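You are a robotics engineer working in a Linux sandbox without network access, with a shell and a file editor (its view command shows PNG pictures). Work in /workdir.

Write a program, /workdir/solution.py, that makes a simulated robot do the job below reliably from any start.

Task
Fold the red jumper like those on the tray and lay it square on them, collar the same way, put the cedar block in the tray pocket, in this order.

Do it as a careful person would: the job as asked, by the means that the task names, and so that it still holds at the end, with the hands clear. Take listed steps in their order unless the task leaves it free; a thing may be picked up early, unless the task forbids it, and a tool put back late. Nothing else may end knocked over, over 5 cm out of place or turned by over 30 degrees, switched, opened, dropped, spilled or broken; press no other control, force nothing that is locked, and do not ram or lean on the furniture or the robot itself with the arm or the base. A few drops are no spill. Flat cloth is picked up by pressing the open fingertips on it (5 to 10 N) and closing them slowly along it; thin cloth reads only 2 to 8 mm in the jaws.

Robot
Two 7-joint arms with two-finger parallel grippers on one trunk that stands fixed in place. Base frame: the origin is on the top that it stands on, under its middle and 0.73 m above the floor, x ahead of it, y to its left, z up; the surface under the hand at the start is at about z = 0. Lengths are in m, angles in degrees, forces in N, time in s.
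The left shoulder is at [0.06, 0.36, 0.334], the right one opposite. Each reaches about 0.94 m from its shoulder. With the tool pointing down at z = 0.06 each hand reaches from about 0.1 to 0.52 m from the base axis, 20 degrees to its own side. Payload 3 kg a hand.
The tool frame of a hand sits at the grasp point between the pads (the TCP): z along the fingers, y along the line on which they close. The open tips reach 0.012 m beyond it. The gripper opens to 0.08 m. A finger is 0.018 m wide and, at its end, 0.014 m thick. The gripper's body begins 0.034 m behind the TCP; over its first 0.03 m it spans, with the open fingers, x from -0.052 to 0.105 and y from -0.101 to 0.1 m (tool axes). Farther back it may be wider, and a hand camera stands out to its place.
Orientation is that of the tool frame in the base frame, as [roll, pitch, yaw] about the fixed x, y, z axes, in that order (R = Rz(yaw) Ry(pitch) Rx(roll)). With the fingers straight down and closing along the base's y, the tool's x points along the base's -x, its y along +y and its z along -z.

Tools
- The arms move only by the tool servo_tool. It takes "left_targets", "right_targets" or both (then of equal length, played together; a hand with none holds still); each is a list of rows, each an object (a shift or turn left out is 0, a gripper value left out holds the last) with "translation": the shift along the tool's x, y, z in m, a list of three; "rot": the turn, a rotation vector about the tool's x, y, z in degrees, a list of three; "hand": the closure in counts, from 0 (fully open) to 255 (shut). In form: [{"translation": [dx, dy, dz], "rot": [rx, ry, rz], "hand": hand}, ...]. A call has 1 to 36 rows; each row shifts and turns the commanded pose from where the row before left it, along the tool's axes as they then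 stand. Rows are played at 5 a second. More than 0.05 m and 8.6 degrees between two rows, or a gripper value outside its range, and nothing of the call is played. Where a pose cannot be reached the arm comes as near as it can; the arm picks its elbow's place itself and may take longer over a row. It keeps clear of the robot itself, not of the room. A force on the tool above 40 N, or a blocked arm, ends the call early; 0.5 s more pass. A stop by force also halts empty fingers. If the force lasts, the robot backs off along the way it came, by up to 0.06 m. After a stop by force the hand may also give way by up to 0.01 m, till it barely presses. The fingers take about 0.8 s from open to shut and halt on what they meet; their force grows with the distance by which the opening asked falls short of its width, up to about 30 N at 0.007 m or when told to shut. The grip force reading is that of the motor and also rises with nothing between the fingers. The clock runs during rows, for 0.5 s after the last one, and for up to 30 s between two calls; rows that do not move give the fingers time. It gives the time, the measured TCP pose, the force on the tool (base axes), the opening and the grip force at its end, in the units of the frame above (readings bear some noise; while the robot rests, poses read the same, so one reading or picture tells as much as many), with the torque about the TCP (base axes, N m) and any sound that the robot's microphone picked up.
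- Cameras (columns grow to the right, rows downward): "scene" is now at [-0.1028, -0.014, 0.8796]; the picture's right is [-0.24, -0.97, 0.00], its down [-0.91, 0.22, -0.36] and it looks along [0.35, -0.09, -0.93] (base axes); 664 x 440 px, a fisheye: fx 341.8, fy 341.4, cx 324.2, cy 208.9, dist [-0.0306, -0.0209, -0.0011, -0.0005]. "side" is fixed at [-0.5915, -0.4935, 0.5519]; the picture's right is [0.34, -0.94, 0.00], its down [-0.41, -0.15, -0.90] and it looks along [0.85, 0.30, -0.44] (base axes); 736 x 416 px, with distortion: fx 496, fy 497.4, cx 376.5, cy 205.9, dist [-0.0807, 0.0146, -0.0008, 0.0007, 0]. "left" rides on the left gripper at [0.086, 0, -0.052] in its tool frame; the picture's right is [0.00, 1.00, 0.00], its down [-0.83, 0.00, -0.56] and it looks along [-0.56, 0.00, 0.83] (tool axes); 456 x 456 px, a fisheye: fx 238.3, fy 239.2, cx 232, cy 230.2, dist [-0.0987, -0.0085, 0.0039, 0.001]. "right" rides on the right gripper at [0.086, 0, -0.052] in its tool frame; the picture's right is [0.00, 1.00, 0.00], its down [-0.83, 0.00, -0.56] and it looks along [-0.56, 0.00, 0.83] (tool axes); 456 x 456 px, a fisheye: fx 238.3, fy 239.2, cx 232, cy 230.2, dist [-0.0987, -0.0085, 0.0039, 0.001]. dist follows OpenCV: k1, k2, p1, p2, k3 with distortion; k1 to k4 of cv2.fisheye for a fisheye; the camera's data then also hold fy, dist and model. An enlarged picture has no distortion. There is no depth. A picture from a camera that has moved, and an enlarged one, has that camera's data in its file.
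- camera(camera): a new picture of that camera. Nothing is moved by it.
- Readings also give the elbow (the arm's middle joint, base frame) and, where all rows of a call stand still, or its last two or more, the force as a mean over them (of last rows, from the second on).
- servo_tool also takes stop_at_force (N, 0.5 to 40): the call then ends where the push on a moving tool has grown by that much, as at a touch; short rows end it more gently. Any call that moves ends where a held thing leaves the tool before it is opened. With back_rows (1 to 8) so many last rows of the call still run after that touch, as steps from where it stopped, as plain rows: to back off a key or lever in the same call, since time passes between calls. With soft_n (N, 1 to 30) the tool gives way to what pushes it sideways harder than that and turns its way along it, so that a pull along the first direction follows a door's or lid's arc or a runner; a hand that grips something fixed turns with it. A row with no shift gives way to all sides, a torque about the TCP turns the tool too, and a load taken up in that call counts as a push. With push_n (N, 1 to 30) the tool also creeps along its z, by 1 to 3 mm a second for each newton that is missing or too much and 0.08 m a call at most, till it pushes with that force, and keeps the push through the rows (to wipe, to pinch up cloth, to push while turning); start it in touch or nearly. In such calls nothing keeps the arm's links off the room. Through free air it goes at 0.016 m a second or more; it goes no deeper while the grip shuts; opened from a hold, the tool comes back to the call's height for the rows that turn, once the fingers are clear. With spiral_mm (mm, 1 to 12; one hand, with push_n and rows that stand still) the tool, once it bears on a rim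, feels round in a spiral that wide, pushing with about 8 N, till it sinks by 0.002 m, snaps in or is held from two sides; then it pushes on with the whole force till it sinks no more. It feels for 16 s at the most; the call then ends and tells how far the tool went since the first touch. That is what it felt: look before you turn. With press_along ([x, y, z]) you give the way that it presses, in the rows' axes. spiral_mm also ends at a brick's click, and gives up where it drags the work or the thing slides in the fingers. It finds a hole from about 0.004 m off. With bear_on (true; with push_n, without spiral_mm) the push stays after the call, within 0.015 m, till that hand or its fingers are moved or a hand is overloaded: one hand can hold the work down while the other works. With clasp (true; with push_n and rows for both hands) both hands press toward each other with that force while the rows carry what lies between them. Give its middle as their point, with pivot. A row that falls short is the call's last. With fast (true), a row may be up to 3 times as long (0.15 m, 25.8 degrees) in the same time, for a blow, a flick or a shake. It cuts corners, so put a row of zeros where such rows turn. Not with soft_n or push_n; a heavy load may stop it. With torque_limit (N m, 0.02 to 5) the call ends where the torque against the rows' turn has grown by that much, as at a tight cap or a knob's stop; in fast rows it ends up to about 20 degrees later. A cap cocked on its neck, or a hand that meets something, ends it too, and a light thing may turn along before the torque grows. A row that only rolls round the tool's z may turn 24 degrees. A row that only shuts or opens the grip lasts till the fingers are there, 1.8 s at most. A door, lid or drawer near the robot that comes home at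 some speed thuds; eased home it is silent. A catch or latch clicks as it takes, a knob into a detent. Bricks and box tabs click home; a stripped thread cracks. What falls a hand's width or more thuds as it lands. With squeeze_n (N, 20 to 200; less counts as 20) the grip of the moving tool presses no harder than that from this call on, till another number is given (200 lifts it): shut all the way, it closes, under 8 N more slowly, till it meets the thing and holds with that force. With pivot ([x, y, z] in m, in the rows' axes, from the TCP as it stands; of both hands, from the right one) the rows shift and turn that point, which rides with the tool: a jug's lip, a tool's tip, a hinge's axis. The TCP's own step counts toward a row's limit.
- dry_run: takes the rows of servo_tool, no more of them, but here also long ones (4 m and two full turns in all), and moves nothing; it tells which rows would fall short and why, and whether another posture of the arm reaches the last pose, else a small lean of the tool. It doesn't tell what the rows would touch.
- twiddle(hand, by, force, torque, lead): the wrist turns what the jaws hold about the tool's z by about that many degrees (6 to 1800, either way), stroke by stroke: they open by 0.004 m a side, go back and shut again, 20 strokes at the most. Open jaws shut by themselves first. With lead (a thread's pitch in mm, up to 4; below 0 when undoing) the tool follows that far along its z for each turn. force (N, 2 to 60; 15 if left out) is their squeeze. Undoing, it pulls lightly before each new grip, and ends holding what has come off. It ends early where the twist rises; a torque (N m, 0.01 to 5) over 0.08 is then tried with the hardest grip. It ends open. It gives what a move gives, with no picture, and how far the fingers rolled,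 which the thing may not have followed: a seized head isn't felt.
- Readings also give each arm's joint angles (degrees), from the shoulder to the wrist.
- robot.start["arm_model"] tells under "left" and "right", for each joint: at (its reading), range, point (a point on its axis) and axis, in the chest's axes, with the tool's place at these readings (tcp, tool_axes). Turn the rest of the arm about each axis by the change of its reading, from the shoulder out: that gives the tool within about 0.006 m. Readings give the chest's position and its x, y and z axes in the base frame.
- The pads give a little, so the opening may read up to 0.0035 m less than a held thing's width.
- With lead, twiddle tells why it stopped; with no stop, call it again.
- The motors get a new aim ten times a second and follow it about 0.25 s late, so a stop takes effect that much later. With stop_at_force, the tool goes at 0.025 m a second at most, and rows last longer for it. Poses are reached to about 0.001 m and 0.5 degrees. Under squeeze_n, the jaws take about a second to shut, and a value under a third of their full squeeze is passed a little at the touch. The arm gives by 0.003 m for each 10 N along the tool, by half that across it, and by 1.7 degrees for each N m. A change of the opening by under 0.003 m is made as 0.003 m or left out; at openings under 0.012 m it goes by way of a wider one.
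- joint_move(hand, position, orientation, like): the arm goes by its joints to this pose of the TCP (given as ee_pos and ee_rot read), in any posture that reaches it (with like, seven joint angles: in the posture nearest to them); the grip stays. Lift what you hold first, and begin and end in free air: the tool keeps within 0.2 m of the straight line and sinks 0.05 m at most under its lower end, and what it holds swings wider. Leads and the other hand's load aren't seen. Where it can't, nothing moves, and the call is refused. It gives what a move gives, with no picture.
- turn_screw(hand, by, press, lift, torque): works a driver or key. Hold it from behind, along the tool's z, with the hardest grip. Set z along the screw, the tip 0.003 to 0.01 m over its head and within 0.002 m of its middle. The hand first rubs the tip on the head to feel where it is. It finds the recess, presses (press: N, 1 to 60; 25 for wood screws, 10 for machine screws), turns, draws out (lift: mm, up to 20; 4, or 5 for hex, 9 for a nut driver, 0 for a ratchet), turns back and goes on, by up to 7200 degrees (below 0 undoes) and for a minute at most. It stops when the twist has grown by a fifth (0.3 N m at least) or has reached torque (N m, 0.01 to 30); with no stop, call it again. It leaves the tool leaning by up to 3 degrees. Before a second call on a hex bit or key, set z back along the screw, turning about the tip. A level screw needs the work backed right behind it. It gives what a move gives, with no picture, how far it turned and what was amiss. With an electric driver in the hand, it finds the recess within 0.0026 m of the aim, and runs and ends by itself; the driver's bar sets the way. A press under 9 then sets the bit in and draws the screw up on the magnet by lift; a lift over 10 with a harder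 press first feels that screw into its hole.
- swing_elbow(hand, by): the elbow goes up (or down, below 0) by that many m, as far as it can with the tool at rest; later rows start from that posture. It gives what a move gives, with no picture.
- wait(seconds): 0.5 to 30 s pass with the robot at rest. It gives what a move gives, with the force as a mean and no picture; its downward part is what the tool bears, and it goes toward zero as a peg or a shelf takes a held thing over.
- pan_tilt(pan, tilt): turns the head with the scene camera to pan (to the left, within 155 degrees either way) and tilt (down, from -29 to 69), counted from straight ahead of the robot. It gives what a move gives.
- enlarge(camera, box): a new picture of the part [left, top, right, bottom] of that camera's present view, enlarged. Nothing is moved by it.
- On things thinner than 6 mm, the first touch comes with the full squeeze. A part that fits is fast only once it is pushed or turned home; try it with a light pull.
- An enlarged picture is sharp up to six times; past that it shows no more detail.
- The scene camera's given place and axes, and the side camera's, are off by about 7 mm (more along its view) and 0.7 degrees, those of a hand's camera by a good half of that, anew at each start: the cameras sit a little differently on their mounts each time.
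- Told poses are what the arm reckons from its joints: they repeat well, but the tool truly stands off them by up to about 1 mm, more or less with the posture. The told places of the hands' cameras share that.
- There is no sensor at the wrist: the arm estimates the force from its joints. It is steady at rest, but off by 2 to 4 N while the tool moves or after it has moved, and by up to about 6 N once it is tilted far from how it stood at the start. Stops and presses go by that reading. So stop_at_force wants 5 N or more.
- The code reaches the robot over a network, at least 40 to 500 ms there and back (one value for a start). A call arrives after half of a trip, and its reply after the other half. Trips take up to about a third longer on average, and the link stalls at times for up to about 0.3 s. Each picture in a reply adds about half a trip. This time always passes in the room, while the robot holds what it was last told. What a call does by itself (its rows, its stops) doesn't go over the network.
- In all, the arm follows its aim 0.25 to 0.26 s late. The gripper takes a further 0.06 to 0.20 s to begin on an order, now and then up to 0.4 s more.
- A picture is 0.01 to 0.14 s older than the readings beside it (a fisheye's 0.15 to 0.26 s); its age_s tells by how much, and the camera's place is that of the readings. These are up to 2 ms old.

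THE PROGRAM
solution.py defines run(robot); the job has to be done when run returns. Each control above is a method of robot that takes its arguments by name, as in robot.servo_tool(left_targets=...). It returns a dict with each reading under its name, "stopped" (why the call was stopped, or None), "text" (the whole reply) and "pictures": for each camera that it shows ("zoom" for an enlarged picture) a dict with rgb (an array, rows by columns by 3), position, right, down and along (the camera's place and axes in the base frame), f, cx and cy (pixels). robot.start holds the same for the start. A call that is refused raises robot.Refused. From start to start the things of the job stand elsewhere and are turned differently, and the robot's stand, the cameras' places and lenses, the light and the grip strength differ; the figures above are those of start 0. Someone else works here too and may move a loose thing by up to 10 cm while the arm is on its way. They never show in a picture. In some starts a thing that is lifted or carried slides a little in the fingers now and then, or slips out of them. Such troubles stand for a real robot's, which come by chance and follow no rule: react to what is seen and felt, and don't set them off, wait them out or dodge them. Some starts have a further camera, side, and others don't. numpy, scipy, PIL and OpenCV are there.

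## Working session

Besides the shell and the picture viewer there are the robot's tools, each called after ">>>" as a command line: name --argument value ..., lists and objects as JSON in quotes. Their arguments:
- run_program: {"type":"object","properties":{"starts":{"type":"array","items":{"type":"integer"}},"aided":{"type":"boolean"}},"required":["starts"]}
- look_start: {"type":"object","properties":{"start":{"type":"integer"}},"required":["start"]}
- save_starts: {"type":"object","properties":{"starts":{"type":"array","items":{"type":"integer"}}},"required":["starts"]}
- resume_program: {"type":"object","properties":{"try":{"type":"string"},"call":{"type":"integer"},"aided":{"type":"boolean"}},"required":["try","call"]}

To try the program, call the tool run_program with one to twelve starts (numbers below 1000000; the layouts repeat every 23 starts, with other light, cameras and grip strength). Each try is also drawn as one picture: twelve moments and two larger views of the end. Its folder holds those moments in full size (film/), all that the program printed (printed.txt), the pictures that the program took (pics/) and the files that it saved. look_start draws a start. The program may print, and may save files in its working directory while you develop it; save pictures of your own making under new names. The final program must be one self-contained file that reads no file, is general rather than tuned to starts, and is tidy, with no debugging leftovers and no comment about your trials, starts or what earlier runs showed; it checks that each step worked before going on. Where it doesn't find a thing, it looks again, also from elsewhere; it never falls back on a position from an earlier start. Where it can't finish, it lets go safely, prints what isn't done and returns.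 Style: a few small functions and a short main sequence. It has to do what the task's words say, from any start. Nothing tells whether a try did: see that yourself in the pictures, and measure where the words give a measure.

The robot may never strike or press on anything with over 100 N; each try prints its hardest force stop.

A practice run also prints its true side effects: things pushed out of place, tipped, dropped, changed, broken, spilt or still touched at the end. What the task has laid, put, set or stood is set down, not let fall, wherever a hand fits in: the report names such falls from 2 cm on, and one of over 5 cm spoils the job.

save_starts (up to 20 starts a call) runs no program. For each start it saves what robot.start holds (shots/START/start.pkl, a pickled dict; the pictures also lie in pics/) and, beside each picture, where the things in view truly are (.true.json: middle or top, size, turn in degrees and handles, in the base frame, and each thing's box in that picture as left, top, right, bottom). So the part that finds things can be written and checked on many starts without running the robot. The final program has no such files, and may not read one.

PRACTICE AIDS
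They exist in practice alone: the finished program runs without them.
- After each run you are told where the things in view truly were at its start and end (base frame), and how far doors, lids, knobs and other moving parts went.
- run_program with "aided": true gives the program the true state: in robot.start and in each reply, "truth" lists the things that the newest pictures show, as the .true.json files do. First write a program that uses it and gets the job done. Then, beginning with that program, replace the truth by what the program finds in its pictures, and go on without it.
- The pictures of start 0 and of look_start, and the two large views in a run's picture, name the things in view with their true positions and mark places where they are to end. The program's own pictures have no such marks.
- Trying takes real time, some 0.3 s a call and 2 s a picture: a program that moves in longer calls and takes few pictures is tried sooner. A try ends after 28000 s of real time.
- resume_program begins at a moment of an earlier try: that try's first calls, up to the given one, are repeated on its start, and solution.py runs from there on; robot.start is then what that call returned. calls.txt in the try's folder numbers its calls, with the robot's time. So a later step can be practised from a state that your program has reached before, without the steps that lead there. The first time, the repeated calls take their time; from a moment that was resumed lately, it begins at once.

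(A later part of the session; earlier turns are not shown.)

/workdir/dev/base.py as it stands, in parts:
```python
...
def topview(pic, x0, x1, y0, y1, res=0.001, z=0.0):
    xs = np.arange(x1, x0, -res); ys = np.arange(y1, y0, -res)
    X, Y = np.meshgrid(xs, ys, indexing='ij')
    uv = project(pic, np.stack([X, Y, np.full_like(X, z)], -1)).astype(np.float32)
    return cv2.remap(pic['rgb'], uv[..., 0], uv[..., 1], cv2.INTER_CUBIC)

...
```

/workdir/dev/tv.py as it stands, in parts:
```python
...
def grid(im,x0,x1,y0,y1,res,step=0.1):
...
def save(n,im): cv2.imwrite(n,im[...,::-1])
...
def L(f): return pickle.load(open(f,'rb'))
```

```bash
cd /workdir && ls -la . dev runs | head -100 && cat dev/core.py
```

```text
.:
total 40
drwxr-xr-x  8 agent agent 4096 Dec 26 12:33 .
drwxr-xr-x 22 root  root  4096 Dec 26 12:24 ..
drwxr-xr-x  2 agent agent 4096 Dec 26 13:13 dev
drwxr-xr-x  2 agent agent 4096 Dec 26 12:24 pics
drwxr-xr-x 22 agent agent 4096 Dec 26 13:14 runs
drwxr-xr-x 42 agent agent 4096 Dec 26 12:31 shots
-rw-r--r--  1 agent agent 7368 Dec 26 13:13 solution.py
drwxr-xr-x  3 agent agent 4096 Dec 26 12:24 start0
drwxr-xr-x  2 agent agent 4096 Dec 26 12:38 tmp

dev:
total 56
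drwxr-xr-x 2 agent agent 4096 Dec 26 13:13 .
drwxr-xr-x 8 agent agent 4096 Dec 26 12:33 ..
-rw-r--r-- 1 agent agent 5085 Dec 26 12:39 base.py
-rw-r--r-- 1 agent agent 6666 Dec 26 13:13 core.py
-rw-r--r-- 1 agent agent  823 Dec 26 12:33 e1.py
-rw-r--r-- 1 agent agent 1092 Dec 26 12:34 e2.py
-rw-r--r-- 1 agent agent 1494 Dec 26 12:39 e3.py
-rw-r--r-- 1 agent agent 2654 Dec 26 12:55 e4.py
-rw-r--r-- 1 agent agent  702 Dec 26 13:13 e5.py
-rw-r--r-- 1 agent agent 1409 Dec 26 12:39 kin.py
-rw-r--r-- 1 agent agent 1130 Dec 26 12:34 mont.py
-rw-r--r-- 1 agent agent  990 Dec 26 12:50 tv.py

runs:
total 88
drwxr-xr-x 22 agent agent 4096 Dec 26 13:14 .
drwxr-xr-x  8 agent agent 4096 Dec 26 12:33 ..
drwxr-xr-x  4 agent agent 4096 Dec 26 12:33 003_start0
drwxr-xr-x  4 agent agent 4096 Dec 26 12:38 004_start0
drwxr-xr-x  4 agent agent 4096 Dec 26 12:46 005_start0
drwxr-xr-x  4 agent agent 4096 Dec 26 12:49 005_start2
drwxr-xr-x  4 agent agent 4096 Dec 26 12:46 005_start5
drwxr-xr-x  4 agent agent 4096 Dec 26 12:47 005_start8
drwxr-xr-x  4 agent agent 4096 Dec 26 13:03 006_start0
drwxr-xr-x  4 agent agent 4096 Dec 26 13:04 006_start1
drwxr-xr-x  4 agent agent 4096 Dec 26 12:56 006_start12
drwxr-xr-x  4 agent agent 4096 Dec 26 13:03 006_start2
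drwxr-xr-x  4 agent agent 4096 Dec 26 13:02 006_start3
drwxr-xr-x  4 agent agent 4096 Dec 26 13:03 006_start4
drwxr-xr-x  4 agent agent 4096 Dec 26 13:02 006_start5
drwxr-xr-x  4 agent agent 4096 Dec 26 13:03 006_start6
drwxr-xr-x  4 agent agent 4096 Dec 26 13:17 007_start100
drwxr-xr-x  4 agent agent 4096 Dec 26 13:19 007_start123
drwxr-xr-x  4 agent agent 4096 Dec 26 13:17 007_start31
drwxr-xr-x  4 agent agent 4096 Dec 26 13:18 007_start54
drwxr-xr-x  4 agent agent 4096 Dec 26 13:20 007_start77
drwxr-xr-x  4 agent agent 4096 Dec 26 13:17 007_start8
import time, pickle, os
import numpy as np
import cv2
from scipy.spatial.transform import Rotation as Rot

HANDS = ("left", "right")
SIDE = {"left": 1, "right": -1}
DOWN = np.diag([-1.0, 1.0, -1.0])
CAMERA_AT = np.array([0.086, 0.0, -0.052])
CAMERA_ALONG = np.array([-0.564, 0.0, 0.826])


def unit(v):
    return np.asarray(v, float) / (np.linalg.norm(v) + 1e-12)

def heading(v):
    return np.degrees(np.arctan2(v[1], v[0]))

def toward(angle):
    return np.array([np.cos(np.radians(angle)), np.sin(np.radians(angle))])

def across(v):
    return np.array([-v[1], v[0]])

def wrap(angle):
    return (angle + 180) % 360 - 180

def pose(xy, z, yaw, lean=(0, 0)):
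    """x, y, z, the yaw that the hand's camera faces, and the lean of the tips in x and y."""
    return np.array([xy[0], xy[1], z, yaw, lean[0], lean[1]], float)

def rotation(p):
    lean = Rot.from_rotvec([p[5], -p[4], 0], degrees=True)
    return (lean * Rot.from_euler("z", p[3], degrees=True)).as_matrix() @ DOWN

def project(pic, P):
    P = np.asarray(P, float) - pic['position']
    x, y, z = P @ pic['right'], P @ pic['down'], P @ pic['along']
    k = pic.get('dist')
    if pic.get('model') == 'fisheye':
        r = np.hypot(x, y) + 1e-12
        t = np.arctan2(r, z)
        s = t * (1 + k[0]*t**2 + k[1]*t**4 + k[2]*t**6 + k[3]*t**8) / r
        u, v = x*s, y*s
        u = np.where(t > 1.3, 1e3, u)
    else:
        u, v = x/z, y/z
        if k is not None and len(k) >= 4:
            r2 = u*u + v*v
            s = 1 + k[0]*r2 + k[1]*r2*r2
            u, v = u*s + 2*k[2]*u*v + k[3]*(r2+2*u*u), v*s + k[2]*(r2+2*v*v) + 2*k[3]*u*v
        u = np.where(z < 0.01, 1e3, u)
    return np.stack([pic['cx'] + pic['f']*u, pic['cy'] + pic.get('fy', pic['f'])*v], -1)


class Arms:
    def __init__(self, robot):
        self.robot, self.now, self.n = robot, robot.start, 0
        self.aim = {h: pose(self.at(h), self.at(h)[2], 0) for h in HANDS}
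        self.base = {h: np.array(robot.start["arm_model"][h]["point"][0][:2]) for h in HANDS}

    def call(self, name, **kw):
        t = time.time()
        r = getattr(self.robot, name)(**kw)
        if 'left_ee_pos' in r: self.now = r
        self.n += 1
        extra = [l for l in r['text'].split('\n') if l.split(':')[0] not in self.robot.start and 'joints allow' not in l and 'mean force' not in l] if name not in ('camera', 'enlarge') else ''
        self.log(f"[{self.n}] {name} real {time.time()-t:.0f} sim {r.get('time')} {str(r.get('stopped') or '')[:70]} {str(extra or '')[:200]}")
        return r

    def log(self, *a):
        with open('log.txt', 'a') as f: print(*a, file=f)

    def show(self, h):
        r = self.now
        err = np.linalg.norm(self.at(h) - self.aim[h][:3])
        self.log('   ', h, r[h+'_ee_pos'], 'aim', self.aim[h][3:].round(), f'err {err:.3f}', 'F', r[h+'_force'], 'w', r[h+'_gripper_width'], 'q', np.round(r[h+'_joint angles']).astype(int).tolist())

    def truth(self, name='red jumper'):
        for x in self.now.get('truth') or []:
            if x['name'] == name: return x

    def tr(self):
        t = self.truth()
        if t: self.log('    T', {k: t[k] for k in ('own_corners', 'neck', 'lies_open', 'top_z')})

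    def snap(self, cam, tag, box=None):
        if box is None: p = self.call('camera', camera=cam)['pictures'][cam]
        else: p = self.call('enlarge', camera=cam, box=[int(v) for v in box])['pictures']['zoom']
        pickle.dump(p, open(f'{self.n:03d}_{tag}.pkl', 'wb'))
        return p

    def at(self, hand):
        return np.array(self.now[hand + "_ee_pos"])

    def measured(self, hand):
        Q = Rot.from_euler("xyz", self.now[hand + "_ee_rot"], degrees=True).as_matrix()
        lean = np.degrees(np.arccos(np.clip(-Q[2, 2], -1, 1))) * unit(Q[:2, 2])
        flat = rotation(pose((0, 0), 0, 0, lean)).T @ Q
        yaw = self.aim[hand][3] + wrap(-heading(flat[:, 0]) - self.aim[hand][3])
        return pose(self.at(hand), self.at(hand)[2], yaw, lean)

    def yaw_for(self, hand, xy, yaw, either=False):
        """The yaw (or, with either, its opposite too) in the wrist's range at that place."""
        out = heading(np.asarray(xy)[:2] - self.base[hand])
        middle = out - 45 * SIDE[hand]
        if either:
            middle = np.clip(self.aim[hand][3], middle - 55, middle + 55)
            return middle + (yaw - middle + 90) % 180 - 90
        return middle + wrap(yaw - middle)

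    def view(self, hand, xy, height, yaw, slant=0):
        yaw = self.yaw_for(hand, xy, yaw)
        p = pose(xy, 0, yaw, (slant - 34) * toward(yaw))
        R = rotation(p)
        along = R @ CAMERA_ALONG
        p[:3] += along * height / along[2] - R @ CAMERA_AT
        return p

    def move(self, ways, speed=0.23, grips=None, rest=0, ease=True, **options):
        """Take the hands through their way points together."""
        ways = {h: np.vstack([self.aim[h], w]) for h, w in ways.items()}
        for h, w in ways.items():
            w[0] = self.measured(h)
        turn = 20 if options.get("fast") else 7.0
        cost = np.max([np.maximum(np.linalg.norm(np.diff(w[:, :3], axis=0), axis=1) * 5 / speed,
                                  np.linalg.norm(np.diff(w[:, 3:], axis=0), axis=1) / turn) for w in ways.values()], 0)
        marks = np.r_[0, np.cumsum(np.maximum(np.ceil(cost), 1))]
        steps = np.arange(1, marks[-1] + 1)
        if ease and marks[-1] > 2:
            steps = np.r_[0.4, steps[:-1], marks[-1] - 0.4, marks[-1]]
        steps = np.r_[steps, [marks[-1]] * rest]
        rows = {}
        for h, w in ways.items():
            here, R = self.at(h), Rot.from_euler("xyz", self.now[h + "_ee_rot"], degrees=True).as_matrix()
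            rows[h] = []
            for p in np.array([np.interp(steps, marks, c) for c in w.T]).T:
                Q = rotation(p)
                rows[h].append({"translation": (R.T @ (p[:3] - here)).tolist(),
                                "rot": Rot.from_matrix(R.T @ Q).as_rotvec(degrees=True).tolist()})
                here, R = p[:3], Q
            if grips and h in grips:
                rows[h][0]["hand"] = int(grips[h])
            self.aim[h] = w[-1]
        for a in range(0, len(steps), 36):
            r = self.call("servo_tool", **{h + "_targets": v[a:a + 36] for h, v in rows.items()}, **options)
            if r["stopped"]: break
        for h in rows: self.show(h)
        return r

    def fingers(self, hands, values, **options):
        r = self.call("servo_tool", **{h + "_targets": [{"hand": int(v)} for v in values] for h in hands}, **options)
        for h in hands: self.show(h)
        return r

def counts(width):
    return int(round(255 * (1 - width / 0.08)))
```

```bash
cd /workdir && cat dev/e4.py && cat dev/base.py | head -150 && cat dev/tv.py && cat dev/mont.py && cat dev/kin.py
```

```text
def pinch(b, spots, width=0.06, via=0.08):
    """spots: hand -> pose on the table"""
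    up = np.array([0,0,1.,0,0,0])
    b.move({h: [p + up*via, p + up*0.024] for h, p in spots.items()}, grips={h: counts(width) for h in spots})
    c = counts(width)
    b.fingers(list(spots), [c, c+1, c+2] + list(np.linspace(c+30, 255, 5)), push_n=6)

def run(robot):
    b = Arms(robot)
    start = int(os.getcwd().split('start')[-1])
    t = b.truth(); c = np.array(t['centre'])
    sg = int(np.sign(c[1])); near, far = ('left','right') if sg>0 else ('right','left')
    up = np.array([0,0,1.,0,0,0])
    X = 0.33 if sg > 0 else 0.42
    b.move({near: [b.view(near, c, 0.36, heading(c[:2]-b.base[near]))], far: [b.view(far, [0.27, 0.02*sg], 0.42, 90*sg)]})
    b.snap(near, 'heap'); b.snap(far, 'tray')
    g = np.array(t['own_corners'][1]); d = unit((c-g)[:2]); g = g[:2] + d*0.015
    pinch(b, {near: pose(g, 0, b.yaw_for(near, g, heading(d), True))}, via=0.1)
    y = b.aim[near][3]
    y2 = b.yaw_for(near, [X, sg*0.5], 90*sg, True)
    b.move({near: [pose(g, 0.3, y), pose([X, sg*0.52], 0.70, y2), pose([X, sg*0.36], 0.70, y2)]}, speed=0.2); b.tr()
    b.snap(far, 'hang')
    b.move({near: [pose([X, sg*0.34], 0.62, y2), pose([X, sg*0.46], 0.52, y2), pose([X, sg*0.64], 0.46, y2)],
            far: [b.view(far, [X, sg*0.33], 0.22, 90*sg, 25)]*3}, speed=0.18); b.tr()
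    b.snap(far, 'cuff')
    g = np.array(b.truth()['own_corners'][0])[:2]; d = unit(b.at(near)[:2]-g); g = g + 0.02*d
    pinch(b, {far: pose(g, 0, b.yaw_for(far, g, heading(d)))}, width=0.078, via=0.06)
    b.snap(far, 'cuffheld')
    yf = b.aim[far][3]
    X0 = 0.5 if sg > 0 else 0.53
    X1 = 0.21 if sg > 0 else 0.3
    b.move({far: [pose([X, sg*0.2], 0.2, yf), pose([X0, sg*0.06], 0.36, sg*90, [0, sg*30])], near: [pose([X, sg*0.68], 0.48, y2), pose([X0, sg*0.70], 0.36, y2, [0, -sg*15])]}); b.tr()
    b.call('pan_tilt', pan=sg*25, tilt=55); b.snap('scene', 'T'); b.snap('side', 'T'); b.snap(far, 'T')
    b.move({far: [pose([X1+0.2, sg*0.06], 0.26, sg*90, [0, sg*30]), pose([X1+0.03, sg*0.06], 0.09, sg*90, [0, sg*15]), pose([X1, sg*0.13], 0.035, sg*90)],
            near: [pose([X1+0.2, sg*0.70], 0.26, y2, [0, -sg*15]), pose([X1+0.03, sg*0.70], 0.09, y2), pose([X1, sg*0.70], 0.03, y2)]}, speed=0.15); b.tr()
    b.fingers(HANDS, [100])
    b.move({far: [b.aim[far]+up*0.1, b.view(far, [X1+0.08, sg*0.3], 0.4, 90*sg, 30)], near: [b.aim[near]+up*0.1, b.view(near, [X1+0.08, sg*0.45], 0.45, -90*sg if 0 else 0, 0)]}, grips={h: 0 for h in HANDS}); b.tr()
    b.snap(near, 'laid'); b.snap(far, 'laid'); b.snap('side', 'laid')
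    b.call('wait', seconds=2); b.call('wait', seconds=2)
import time, pickle, os
import numpy as np
import cv2
from scipy.spatial.transform import Rotation as Rot

DOWN = np.diag([-1.0, 1.0, -1.0])

def tool(yaw=0.0, lean=0.0, lean_dir=0.0):
    """fingers down, turned by yaw about base z, tips then swung by lean toward lean_dir"""
    d = np.radians(lean_dir)
    ax = np.array([np.sin(d), -np.cos(d), 0.0])
    return Rot.from_rotvec(ax * np.radians(lean)).as_matrix() @ Rot.from_euler('z', yaw, degrees=True).as_matrix() @ DOWN

def project(pic, P):
    P = np.asarray(P, float) - pic['position']
    x, y, z = P @ pic['right'], P @ pic['down'], P @ pic['along']
    k = pic.get('dist')
    if pic.get('model') == 'fisheye':
        r = np.hypot(x, y) + 1e-12
        t = np.arctan2(r, z)
        s = t * (1 + k[0]*t**2 + k[1]*t**4 + k[2]*t**6 + k[3]*t**8) / r
        u, v = x*s, y*s
        u = np.where(t > 1.3, 1e3, u)
    else:
        u, v = x/z, y/z
        if k is not None and len(k) >= 4:
            r2 = u*u + v*v
            s = 1 + k[0]*r2 + k[1]*r2*r2
            u, v = u*s + 2*k[2]*u*v + k[3]*(r2+2*u*u), v*s + k[2]*(r2+2*v*v) + 2*k[3]*u*v
        u = np.where(z < 0.01, 1e3, u)
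    return np.stack([pic['cx'] + pic['f']*u, pic['cy'] + pic.get('fy', pic['f'])*v], -1)

def topview(pic, x0, x1, y0, y1, res=0.001, z=0.0):
    xs = np.arange(x1, x0, -res); ys = np.arange(y1, y0, -res)
    X, Y = np.meshgrid(xs, ys, indexing='ij')
    uv = project(pic, np.stack([X, Y, np.full_like(X, z)], -1)).astype(np.float32)
    return cv2.remap(pic['rgb'], uv[..., 0], uv[..., 1], cv2.INTER_CUBIC)

class Bot:
    def __init__(s, robot):
        s.robot = robot; s.last = robot.start; s.n = 0; s.t0 = time.time()
    def call(s, name, **kw):
        t = time.time()
        r = getattr(s.robot, name)(**kw)
        if 'left_ee_pos' in r: s.last = r
        s.n += 1
        print(f"[{s.n}] {name} real {time.time()-t:.1f}s sim {r.get('time')} stopped={r.get('stopped')} pics={list(r.get('pictures') or [])}", flush=True)
        return r
    def pose(s, h):
        return np.array(s.last[h+'_ee_pos']), Rot.from_euler('xyz', s.last[h+'_ee_rot'], degrees=True).as_matrix()
    def show(s, h):
        r = s.last
        print('   ', h, r[h+'_ee_pos'], r[h+'_ee_rot'], 'F', r[h+'_force'], 'w', r[h+'_gripper_width'], 'g', r[h+'_grasp_force'], 'q', r[h+'_joint angles'], flush=True)
    def truth(s, name='red jumper'):
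        t = s.last.get('truth')
        if t is None: return None
        if isinstance(t, dict): t = t['things']
        for x in t:
            if x['name'] == name: return x
    def snap(s, cam, tag):
        r = s.call('camera', camera=cam)
        p = r['pictures'][cam]
        pickle.dump(p, open(f'{tag}.pkl', 'wb'))
        return p
    def go(s, step=0.045, turn=8.0, tail=0, grip=None, **kw):
        """left=[(p,R),...], right=[...]: equal numbers of way points"""
        ways = {h: kw.pop(h) for h in ('left', 'right') if h in kw}
        ways = {h: [s.pose(h)] + (list(w) if isinstance(w, list) else [w]) for h, w in ways.items()}
        rows = {h: [] for h in ways}
        for h, w in ways.items():
            for i in range(1, len(w)):
                w[i] = (np.array(w[i][0], float), w[i-1][1] if w[i][1] is None else w[i][1])
        for i in range(1, len(next(iter(ways.values())))):
            n = 1
            for w in ways.values():
                n = max(n, np.linalg.norm(w[i][0]-w[i-1][0])/step, np.degrees(Rot.from_matrix(w[i-1][1].T @ w[i][1]).magnitude())/turn)
            n = int(np.ceil(n))
            for h, w in ways.items():
                rv = Rot.from_matrix(w[i-1][1].T @ w[i][1]).as_rotvec()/n
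                R = w[i-1][1]
                for _ in range(n):
                    rows[h].append({'translation': (R.T @ (w[i][0]-w[i-1][0])/n).tolist(), 'rot': np.degrees(rv).tolist()})
                    R = R @ Rot.from_rotvec(rv).as_matrix()
        for h in rows:
            rows[h] += [{'translation': [0, 0, 0]} for _ in range(tail)]
            if grip is not None: rows[h][0]['hand'] = grip
        N = len(next(iter(rows.values())))
        for a in range(0, N, 36):
            r = s.call('servo_tool', **{h+'_targets': v[a:a+36] for h, v in rows.items()}, **kw)
            if r['stopped']: break
        for h in rows: s.show(h)
        return r
    def zoom(s, cam, box, tag):
        r = s.call('enlarge', camera=cam, box=[int(v) for v in box])
        p = r['pictures']['zoom']
        pickle.dump(p, open(f'{tag}.pkl', 'wb'))
        return p
    def look_pose(s, c, yaw, height, lean=34):
        """tool pose whose camera stands over c and looks at it"""
        R = tool(yaw, lean, yaw + 180)
        along = R @ np.array([-0.564, 0, 0.826])
        cam = np.array([c[0], c[1], 0]) - along * height / -along[2]
        return cam - R @ np.array([0.086, 0, -0.052]), R
    def tr(s):
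        t = s.truth()
        if t: print('    T', {k: t[k] for k in t if k not in ('name', 'box')}, flush=True)
    def grip(s, h, vals, **kw):
        r = s.call('servo_tool', **{h+'_targets': [{'hand': int(v)} for v in vals]}, **kw)
        s.show(h); return r
import sys; sys.path.insert(0,'/workdir/dev')
from base import *
def grid(im,x0,x1,y0,y1,res,step=0.1):
    im=im.copy()
    for x in np.arange(np.ceil(x0/step)*step,x1,step):
        r=int(round((x1-x)/res)); cv2.line(im,(0,r),(8,r),(0,0,255),1); cv2.putText(im,f'{x:.1f}',(8,r+4),0,0.35,(0,0,255),1)
        for y in np.arange(np.ceil(y0/step)*step,y1,step):
            cv2.circle(im,(int(round((y1-y)/res)),r),1,(0,0,255),-1)
    for y in np.arange(np.ceil(y0/step)*step,y1,step):
        c=int(round((y1-y)/res)); cv2.putText(im,f'{y:.1f}',(c-12,12),0,0.35,(0,0,255),1)
    return im
def save(n,im): cv2.imwrite(n,im[...,::-1])
def frontview(pic, x, y0,y1,z0,z1,res=0.001):
    zs=np.arange(z1,z0,-res); ys=np.arange(y1,y0,-res)
    Z,Y=np.meshgrid(zs,ys,indexing='ij')
    uv=project(pic,np.stack([np.full_like(Z,x),Y,Z],-1)).astype(np.float32)
    return grid(cv2.remap(pic['rgb'],uv[...,0],uv[...,1],cv2.INTER_CUBIC),z0,z1,y0,y1,res,0.05)
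def L(f): return pickle.load(open(f,'rb'))
import sys, glob, cv2, numpy as np
def mont(files, out, W=480, cols=4):
    ims=[]
    for f in files:
        im=cv2.imread(f); h,w=im.shape[:2]; s=W/max(w,h)
        im=cv2.resize(im,None,fx=s,fy=s,interpolation=cv2.INTER_AREA if s<1 else cv2.INTER_CUBIC)
        cv2.putText(im,f.split('/')[-1][:-4],(4,16),0,0.5,(0,255,0),1); ims.append(im)
    rows=[]
    for i in range(0,len(ims),cols):
        H=max(m.shape[0] for m in ims[i:i+cols]); r=np.zeros((H,W*cols,3),np.uint8)
        for k,m in enumerate(ims[i:i+cols]): r[:m.shape[0],k*W:k*W+m.shape[1]]=m
        rows.append(r)
    cv2.imwrite(out,np.vstack(rows))
if __name__=='__main__':
    d=sorted(glob.glob('/workdir/runs/*'))[-1] if sys.argv[1]=='-' else glob.glob(f'/workdir/runs/{sys.argv[1]}*')[0]
    pat=sys.argv[2] if len(sys.argv)>2 else 'pics/*'
    W=int(sys.argv[3]) if len(sys.argv)>3 else 480
    cols=int(sys.argv[4]) if len(sys.argv)>4 else 4
    fs=[f for p in pat.split(',') for f in sorted(glob.glob(f'{d}/{p}.png')) if '/000_' not in f]
    if len(sys.argv)>5: fs=eval('fs['+sys.argv[5]+']')
    print(d,len(fs)); mont(fs,'/workdir/tmp/m.png',W,cols)
import numpy as np
from scipy.spatial.transform import Rotation as Rot
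import pickle
M = pickle.load(open('/workdir/shots/0/start.pkl','rb'))['arm_model']
CH = np.array([0,0,0.334])
def rod(a, t):
    K = np.array([[0,-a[2],a[1]],[a[2],0,-a[0]],[-a[1],a[0],0]])
    return np.eye(3)+np.sin(t)*K+(1-np.cos(t))*K@K
def fk(h, q):
    m = M[h]; R = np.eye(3); t = np.zeros(3); pts=[]; axes=[]
    for i in range(7):
        a = np.array(m['axis'][i]); a=a/np.linalg.norm(a); p = np.array(m['point'][i])
        pts.append(R@p+t+CH); axes.append(R@a)
        Ri = rod(a, np.radians(q[i]-m['at'][i]))
        t = t + R@(p-Ri@p); R = R@Ri
    return R@np.array(m['tcp'])+t+CH, R@np.array(m['tool_axes']).T, np.array(pts), np.array(axes)
def ik(h, p, R, q0, it=100):
    q = np.array(q0,float); lo,hi = np.array(M[h]['range']).T
    for _ in range(it):
        x,Rx,pts,axes = fk(h,q)
        e = np.r_[p-x, 0.3*Rot.from_matrix(R@Rx.T).as_rotvec()]
        if np.linalg.norm(e)<3e-4: break
        J = np.vstack([np.cross(axes,x-pts).T, 0.3*axes.T])
        free = np.ones(7)
        for _ in range(3):
            Jf = J*free
            dq = np.degrees(Jf.T@np.linalg.solve(Jf@Jf.T+1e-4*np.eye(6), e))
            hit = ((q>=hi-1e-6)&(dq>0))|((q<=lo+1e-6)&(dq<0))
            if not hit.any(): break
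            free[hit]=0
        q = np.clip(q+dq*min(1,10/np.abs(dq).max()),lo,hi)
    return q, np.linalg.norm(e)
```

```bash
cd /workdir && ls runs/006_start0 runs/006_start0/pics && cat runs/006_start0/log.txt | head -80 && cat shots/0/pics/000_scene.true.json | head -c 3500
```

```text
runs/006_start0:
002_heap.pkl
003_tray.pkl
007_hang.pkl
009_cuff.pkl
012_cuffheld.pkl
015_T.pkl
016_T.pkl
017_T.pkl
021_laid.pkl
022_laid.pkl
023_laid.pkl
calls.txt
film
film.png
log.txt
pics
printed.txt
solution.py

runs/006_start0/pics:
000_left.json
000_left.png
000_right.json
000_right.png
000_scene.json
000_scene.png
000_side.json
000_side.png
002_right.json
002_right.png
003_left.json
003_left.png
009_left.json
009_left.png
012_left.json
012_left.png
016_left.json
016_left.png
019_scene.json
019_scene.png
020_side.json
020_side.png
021_left.json
021_left.png
026_right.json
026_right.png
027_left.json
027_left.png
028_side.json
028_side.png
[1] servo_tool real 3 sim 4.0 stopped in row 16 (right hand): the arm was blocked (hand on something ['the right wrist leant on something, up to 26 N', 'stops so far: 1', 'stopped in row 16 (right hand): the arm was blocked (hand on something outside); the commanded pose is now the measured one']
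    right [0.1568, -0.7246, 0.2696] aim [-76.  -8.  33.] err 0.004 F [0.0, -0.5, -1.9] w 0.08 q [-57, -4, -18, 131, -1, 87, 0]
    left [0.273, -0.0603, 0.3296] aim [-90.  -0.  34.] err 0.003 F [0.6, 0.2, -1.2] w 0.08 q [49, 7, 20, 109, -14, 96, -17]
[2] camera real 1 sim None  
[3] camera real 1 sim None  
[4] servo_tool real 7 sim 6.7  ['the right wrist leant on something, up to 11 N', 'stops so far: 1']
    right [0.211, -0.7751, 0.0242] aim [-52.   0.   0.] err 0.000 F [-0.4, -0.7, -0.9] w 0.06 q [-58, 24, -9, 145, 16, 12, -30]
[5] servo_tool real 48 sim 10.1  ['stops so far: 1']
    right [0.2106, -0.7757, 0.0188] aim [-52.   0.   0.] err 0.005 F [-1.2, -2.3, 5.7] w 0.0045 q [-59, 24, -8, 145, 17, 11, -30]
[6] servo_tool real 91 sim 16.3  ['stops so far: 1']
    right [0.4204, -0.3606, 0.6988] aim [-90.   0.   0.] err 0.001 F [-0.7, -0.8, -2.1] w 0.0043 q [-43, -25, 26, 83, 12, 118, 76]
    T {'own_corners': [[0.454, -0.245, 0.058], [0.424, -0.38, 0.687], [0.383, -0.296, 0.531], [0.439, -0.369, 0.259]], 'neck': [0.373, -0.367, 0.389], 'lies_open': 0.11, 'top_z': 0.703}
[7] camera real 3 sim None  
[8] servo_tool real 63 sim 21.5  ['stops so far: 1']
    right [0.4188, -0.6391, 0.4586] aim [-90.   0.   0.] err 0.002 F [-0.9, -0.7, -1.0] w 0.0043 q [-50, -19, 11, 120, 4, 79, 49]
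    left [0.4211, -0.3015, 0.1535] aim [-90.  -0.   9.] err 0.002 F [0.1, 1.0, -0.1] w 0.08 q [53, 58, 17, 56, -19, 77, -20]
    T {'own_corners': [[0.435, -0.323, 0.004], [0.421, -0.658, 0.447], [0.393, -0.596, 0.288], [0.463, -0.601, 0.022]], 'neck': [0.408, -0.669, 0.146], 'lies_open': 0.2, 'top_z': 0.462}
[9] camera real 3 sim None  
[10] servo_tool real 17 sim 23.4  ['stops so far: 1']
    left [0.4339, -0.3428, 0.0249] aim [-93.   0.   0.] err 0.001 F [0.3, 0.3, -1.3] w 0.08 q [56, 79, 17, 37, -18, 66, -26]
[11] servo_tool real 48 sim 28.1  ['stops so far: 1']
    left [0.4346, -0.3446, 0.0144] aim [-93.   0.   0.] err 0.010 F [-0.7, 1.9, 6.2] w 0.0045 q [56, 82, 17, 33, -18, 66, -27]
[12] camera real 2 sim None  
[13] servo_tool real 35 sim 31.6  ['stops so far: 1']
    left [0.5294, -0.0607, 0.357] aim [-90.   0. -30.] err 0.003 F [1.2, 0.1, -0.4] w 0.0045 q [8, 6, 30, 115, 29, 45, -70]
    right [0.531, -0.6995, 0.36] aim [-90.   0.  15.] err 0.001 F [0.3, 0.2, -1.5] w 0.0043 q [-48, 10, 10, 100, 10, 79, 48]
    T {'own_corners': [[0.529, -0.05, 0.348], [0.534, -0.715, 0.344], [0.527, -0.594, 0.212], [0.547, -0.274, 0.199]], 'neck': [0.544, -0.438, 0.158], 'lies_open': 0.17, 'top_z': 0.369}
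[14] pan_tilt real 10 sim 32.8  ['stops so far: 1']
[15] camera real 2 sim None  
[16] camera real 2 sim None  
[17] camera real 2 sim None  
[18] servo_tool real 52 sim 37.5  ['stops so far: 1']
    left [0.3017, -0.1313, 0.0421] aim [-90.   0.   0.] err 0.007 F [1.6, 3.2, 12.3] w 0.0045 q [63, 30, 1, 127, -2, 23, -24]
    right [0.2998, -0.6993, 0.0301] aim [-90.   0.   0.] err 0.001 F [-0.4, -0.3, -0.3] w 0.0043 q [-57, 20, 2, 151, -4, 9, 38]
    T {'own_corners': [[0.301, -0.117, 0.039], [0.302, -0.718, 0.018], [0.404, -0.595, 0.003], [0.418, -0.277, 0.001]], 'neck': [0.452, -0.438, 0.006], 'lies_open': 0.57, 'top_z': 0.052}
[19] servo_tool real 24 sim 39.4  ['stops so far: 1']
    left [0.3019, -0.1316, 0.0423] aim [-90.   0.   0.] err 0.008 F [-0.9, 0.5, -0.1] w 0.049 q [63, 30, 1, 127, -2, 23, -24]
    right [0.3, -0.6991, 0.0302] aim [-90.   0.   0.] err 0.001 F [-0.6, -0.3, -0.6] w 0.0488 q [-57, 20, 1, 151, -4, 10, 38]
[20] servo_tool real 14 sim 43.7  ['stops so far: 1']
    left [0.3813, -0.1476, 0.3339] aim [-90.  -0.   4.] err 0.008 F [-0.8, -0.4, -1.3] w 0.08 q [55, 11, 3, 103, -2, 70, -31]
    right [0.4191, -0.4507, 0.3593] aim [ -0. -34.   0.] err 0.001 F [0.7, -1.0, 0.5] w 0.0798 q [-32, -11, 20, 124, -4, 99, -13]
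    T {'own_corners': [[0.295, -0.119, 0.039], [0.329, -0.721, 0.002], [0.404, -0.595, 0.003], [0.418, -0.277, 0.001]], 'neck': [0.452, -0.438, 0.006], 'lies_open': 0.58, 'top_z': 0.052}
[21] camera real 1 sim None  
[22] camera real 1 sim None  
[23] camera real 1 sim None  
[24] wait real 2 sim 46.6  ['stops so far: 1']
[25] wait real 3 sim 49.1  ['stops so far: 1']
{"time_s": 0.0, "things": [{"name": "red jumper", "centre": [0.144, -0.689, 0.023], "corners": [[0.039, -0.736, 0.008], [0.164, -0.81, 0.016], [0.204, -0.628, 0.009], [0.145, -0.583, 0.017]], "top_z": 0.07, "own_corners": [[0.121, -0.622, 0.003], [0.22, -0.787, 0.003], [0.138, -0.76, 0.035], [0.118, -0.665, 0.001]], "lies_open": 0.19, "neck": [0.207, -0.698, 0.004]}, {"name": "cedar block", "centre": [0.006, -0.122, 0.011], "size": [0.07, 0.032, 0.022], "yaw": 39.0, "tilt": 0, "foot_top_z": [0.0, 0.022], "box": [342, 276, 372, 302]}, {"name": "tray pocket", "top": [0.372, -0.019, 0.006], "size": [0.218, 0.065], "yaw": -111.0}, {"name": "knitwear tray", "centre": [0.259, 0.025, 0.015], "size": [0.23, 0.32, 0.03], "yaw": -111.0, "tilt": 0, "foot_top_z": [0.0, 0.03], "box": [229, 154, 329, 272]}]}
```

View /workdir/start0/pics/000_scene.png

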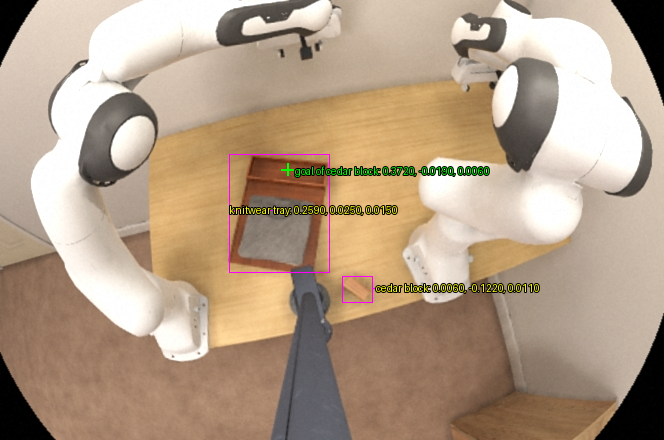

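```bash
cd /workdir && cat > tmp/a.py <<'E'
import sys,glob; sys.path.insert(0,'/workdir/dev')
from tv import *
ims=[]
for s in (0,1,4,5,2,3,6):
    f=sorted(glob.glob(f'runs/006_start{s}/*_laid.pkl'))[0]
    p=L(f)
    A = s in (0,1,4,5)
    box=(0.1,0.7,-0.85,0.05) if A else (0.0,0.6,-0.05,0.85)
    ims.append(grid(topview(p,*box,0.0015),*box,0.0015))
ims=[m[:400,:600] for m in ims]
ims.append(np.zeros_like(ims[0])); ims.append(np.zeros_like(ims[0]))
save('tmp/m.png',np.vstack([np.hstack(ims[i:i+3]) for i in (0,3,6)]))
E
python3 tmp/a.py
```

```text
(no output)
```

View /workdir/tmp/m.png

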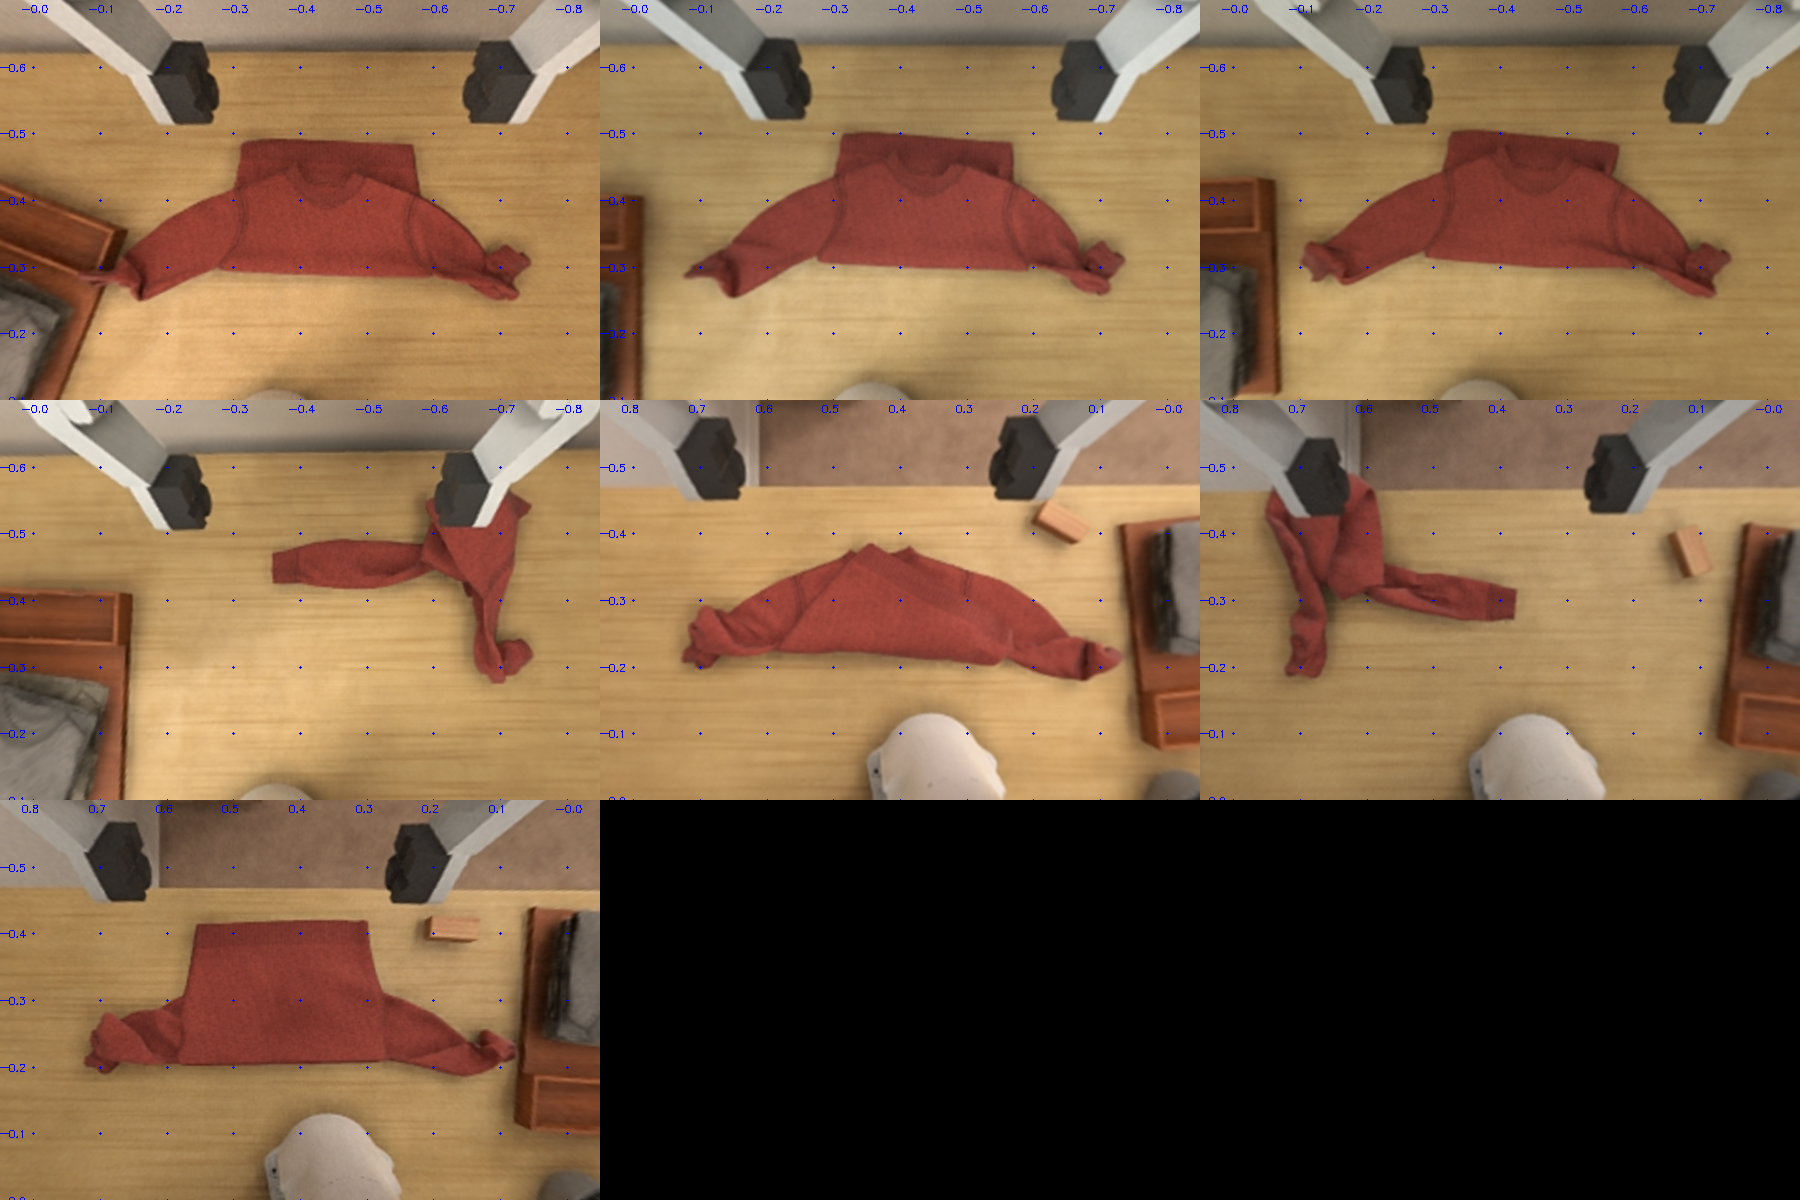

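```bash
cd /workdir && cat > tmp/a.py <<'E'
import sys,glob; sys.path.insert(0,'/workdir/dev')
from tv import *
import json
ims=[]
for s in (0,1,4,5,2,3,6,12):
    f=sorted(glob.glob(f'runs/006_start{s}/*_heap.pkl'))
    if not f: continue
    p=L(f[0])
    t=[x for x in json.load(open(f'shots/{s}/pics/000_scene.true.json'))['things'] if x['name']=='red jumper'][0]
    c=t['centre']
    box=(c[0]-0.18,c[0]+0.18,c[1]-0.18,c[1]+0.18)
    im=grid(topview(p,*box,0.0008,0.01),*box,0.0008)[:450,:450]
    im=np.ascontiguousarray(im)
    for k,q in enumerate(t['own_corners']+[t['neck']]):
        cv2.putText(im,str(k),(int((box[3]-q[1])/0.0008),int((box[1]-q[0])/0.0008)),0,0.6,(0,255,0),2)
    ims.append(im)
while len(ims)<8: ims.append(np.zeros_like(ims[0]))
save('tmp/m.png',np.vstack([np.hstack(ims[i:i+4]) for i in (0,4)]))
E
python3 tmp/a.py
```

```text
(no output)
```

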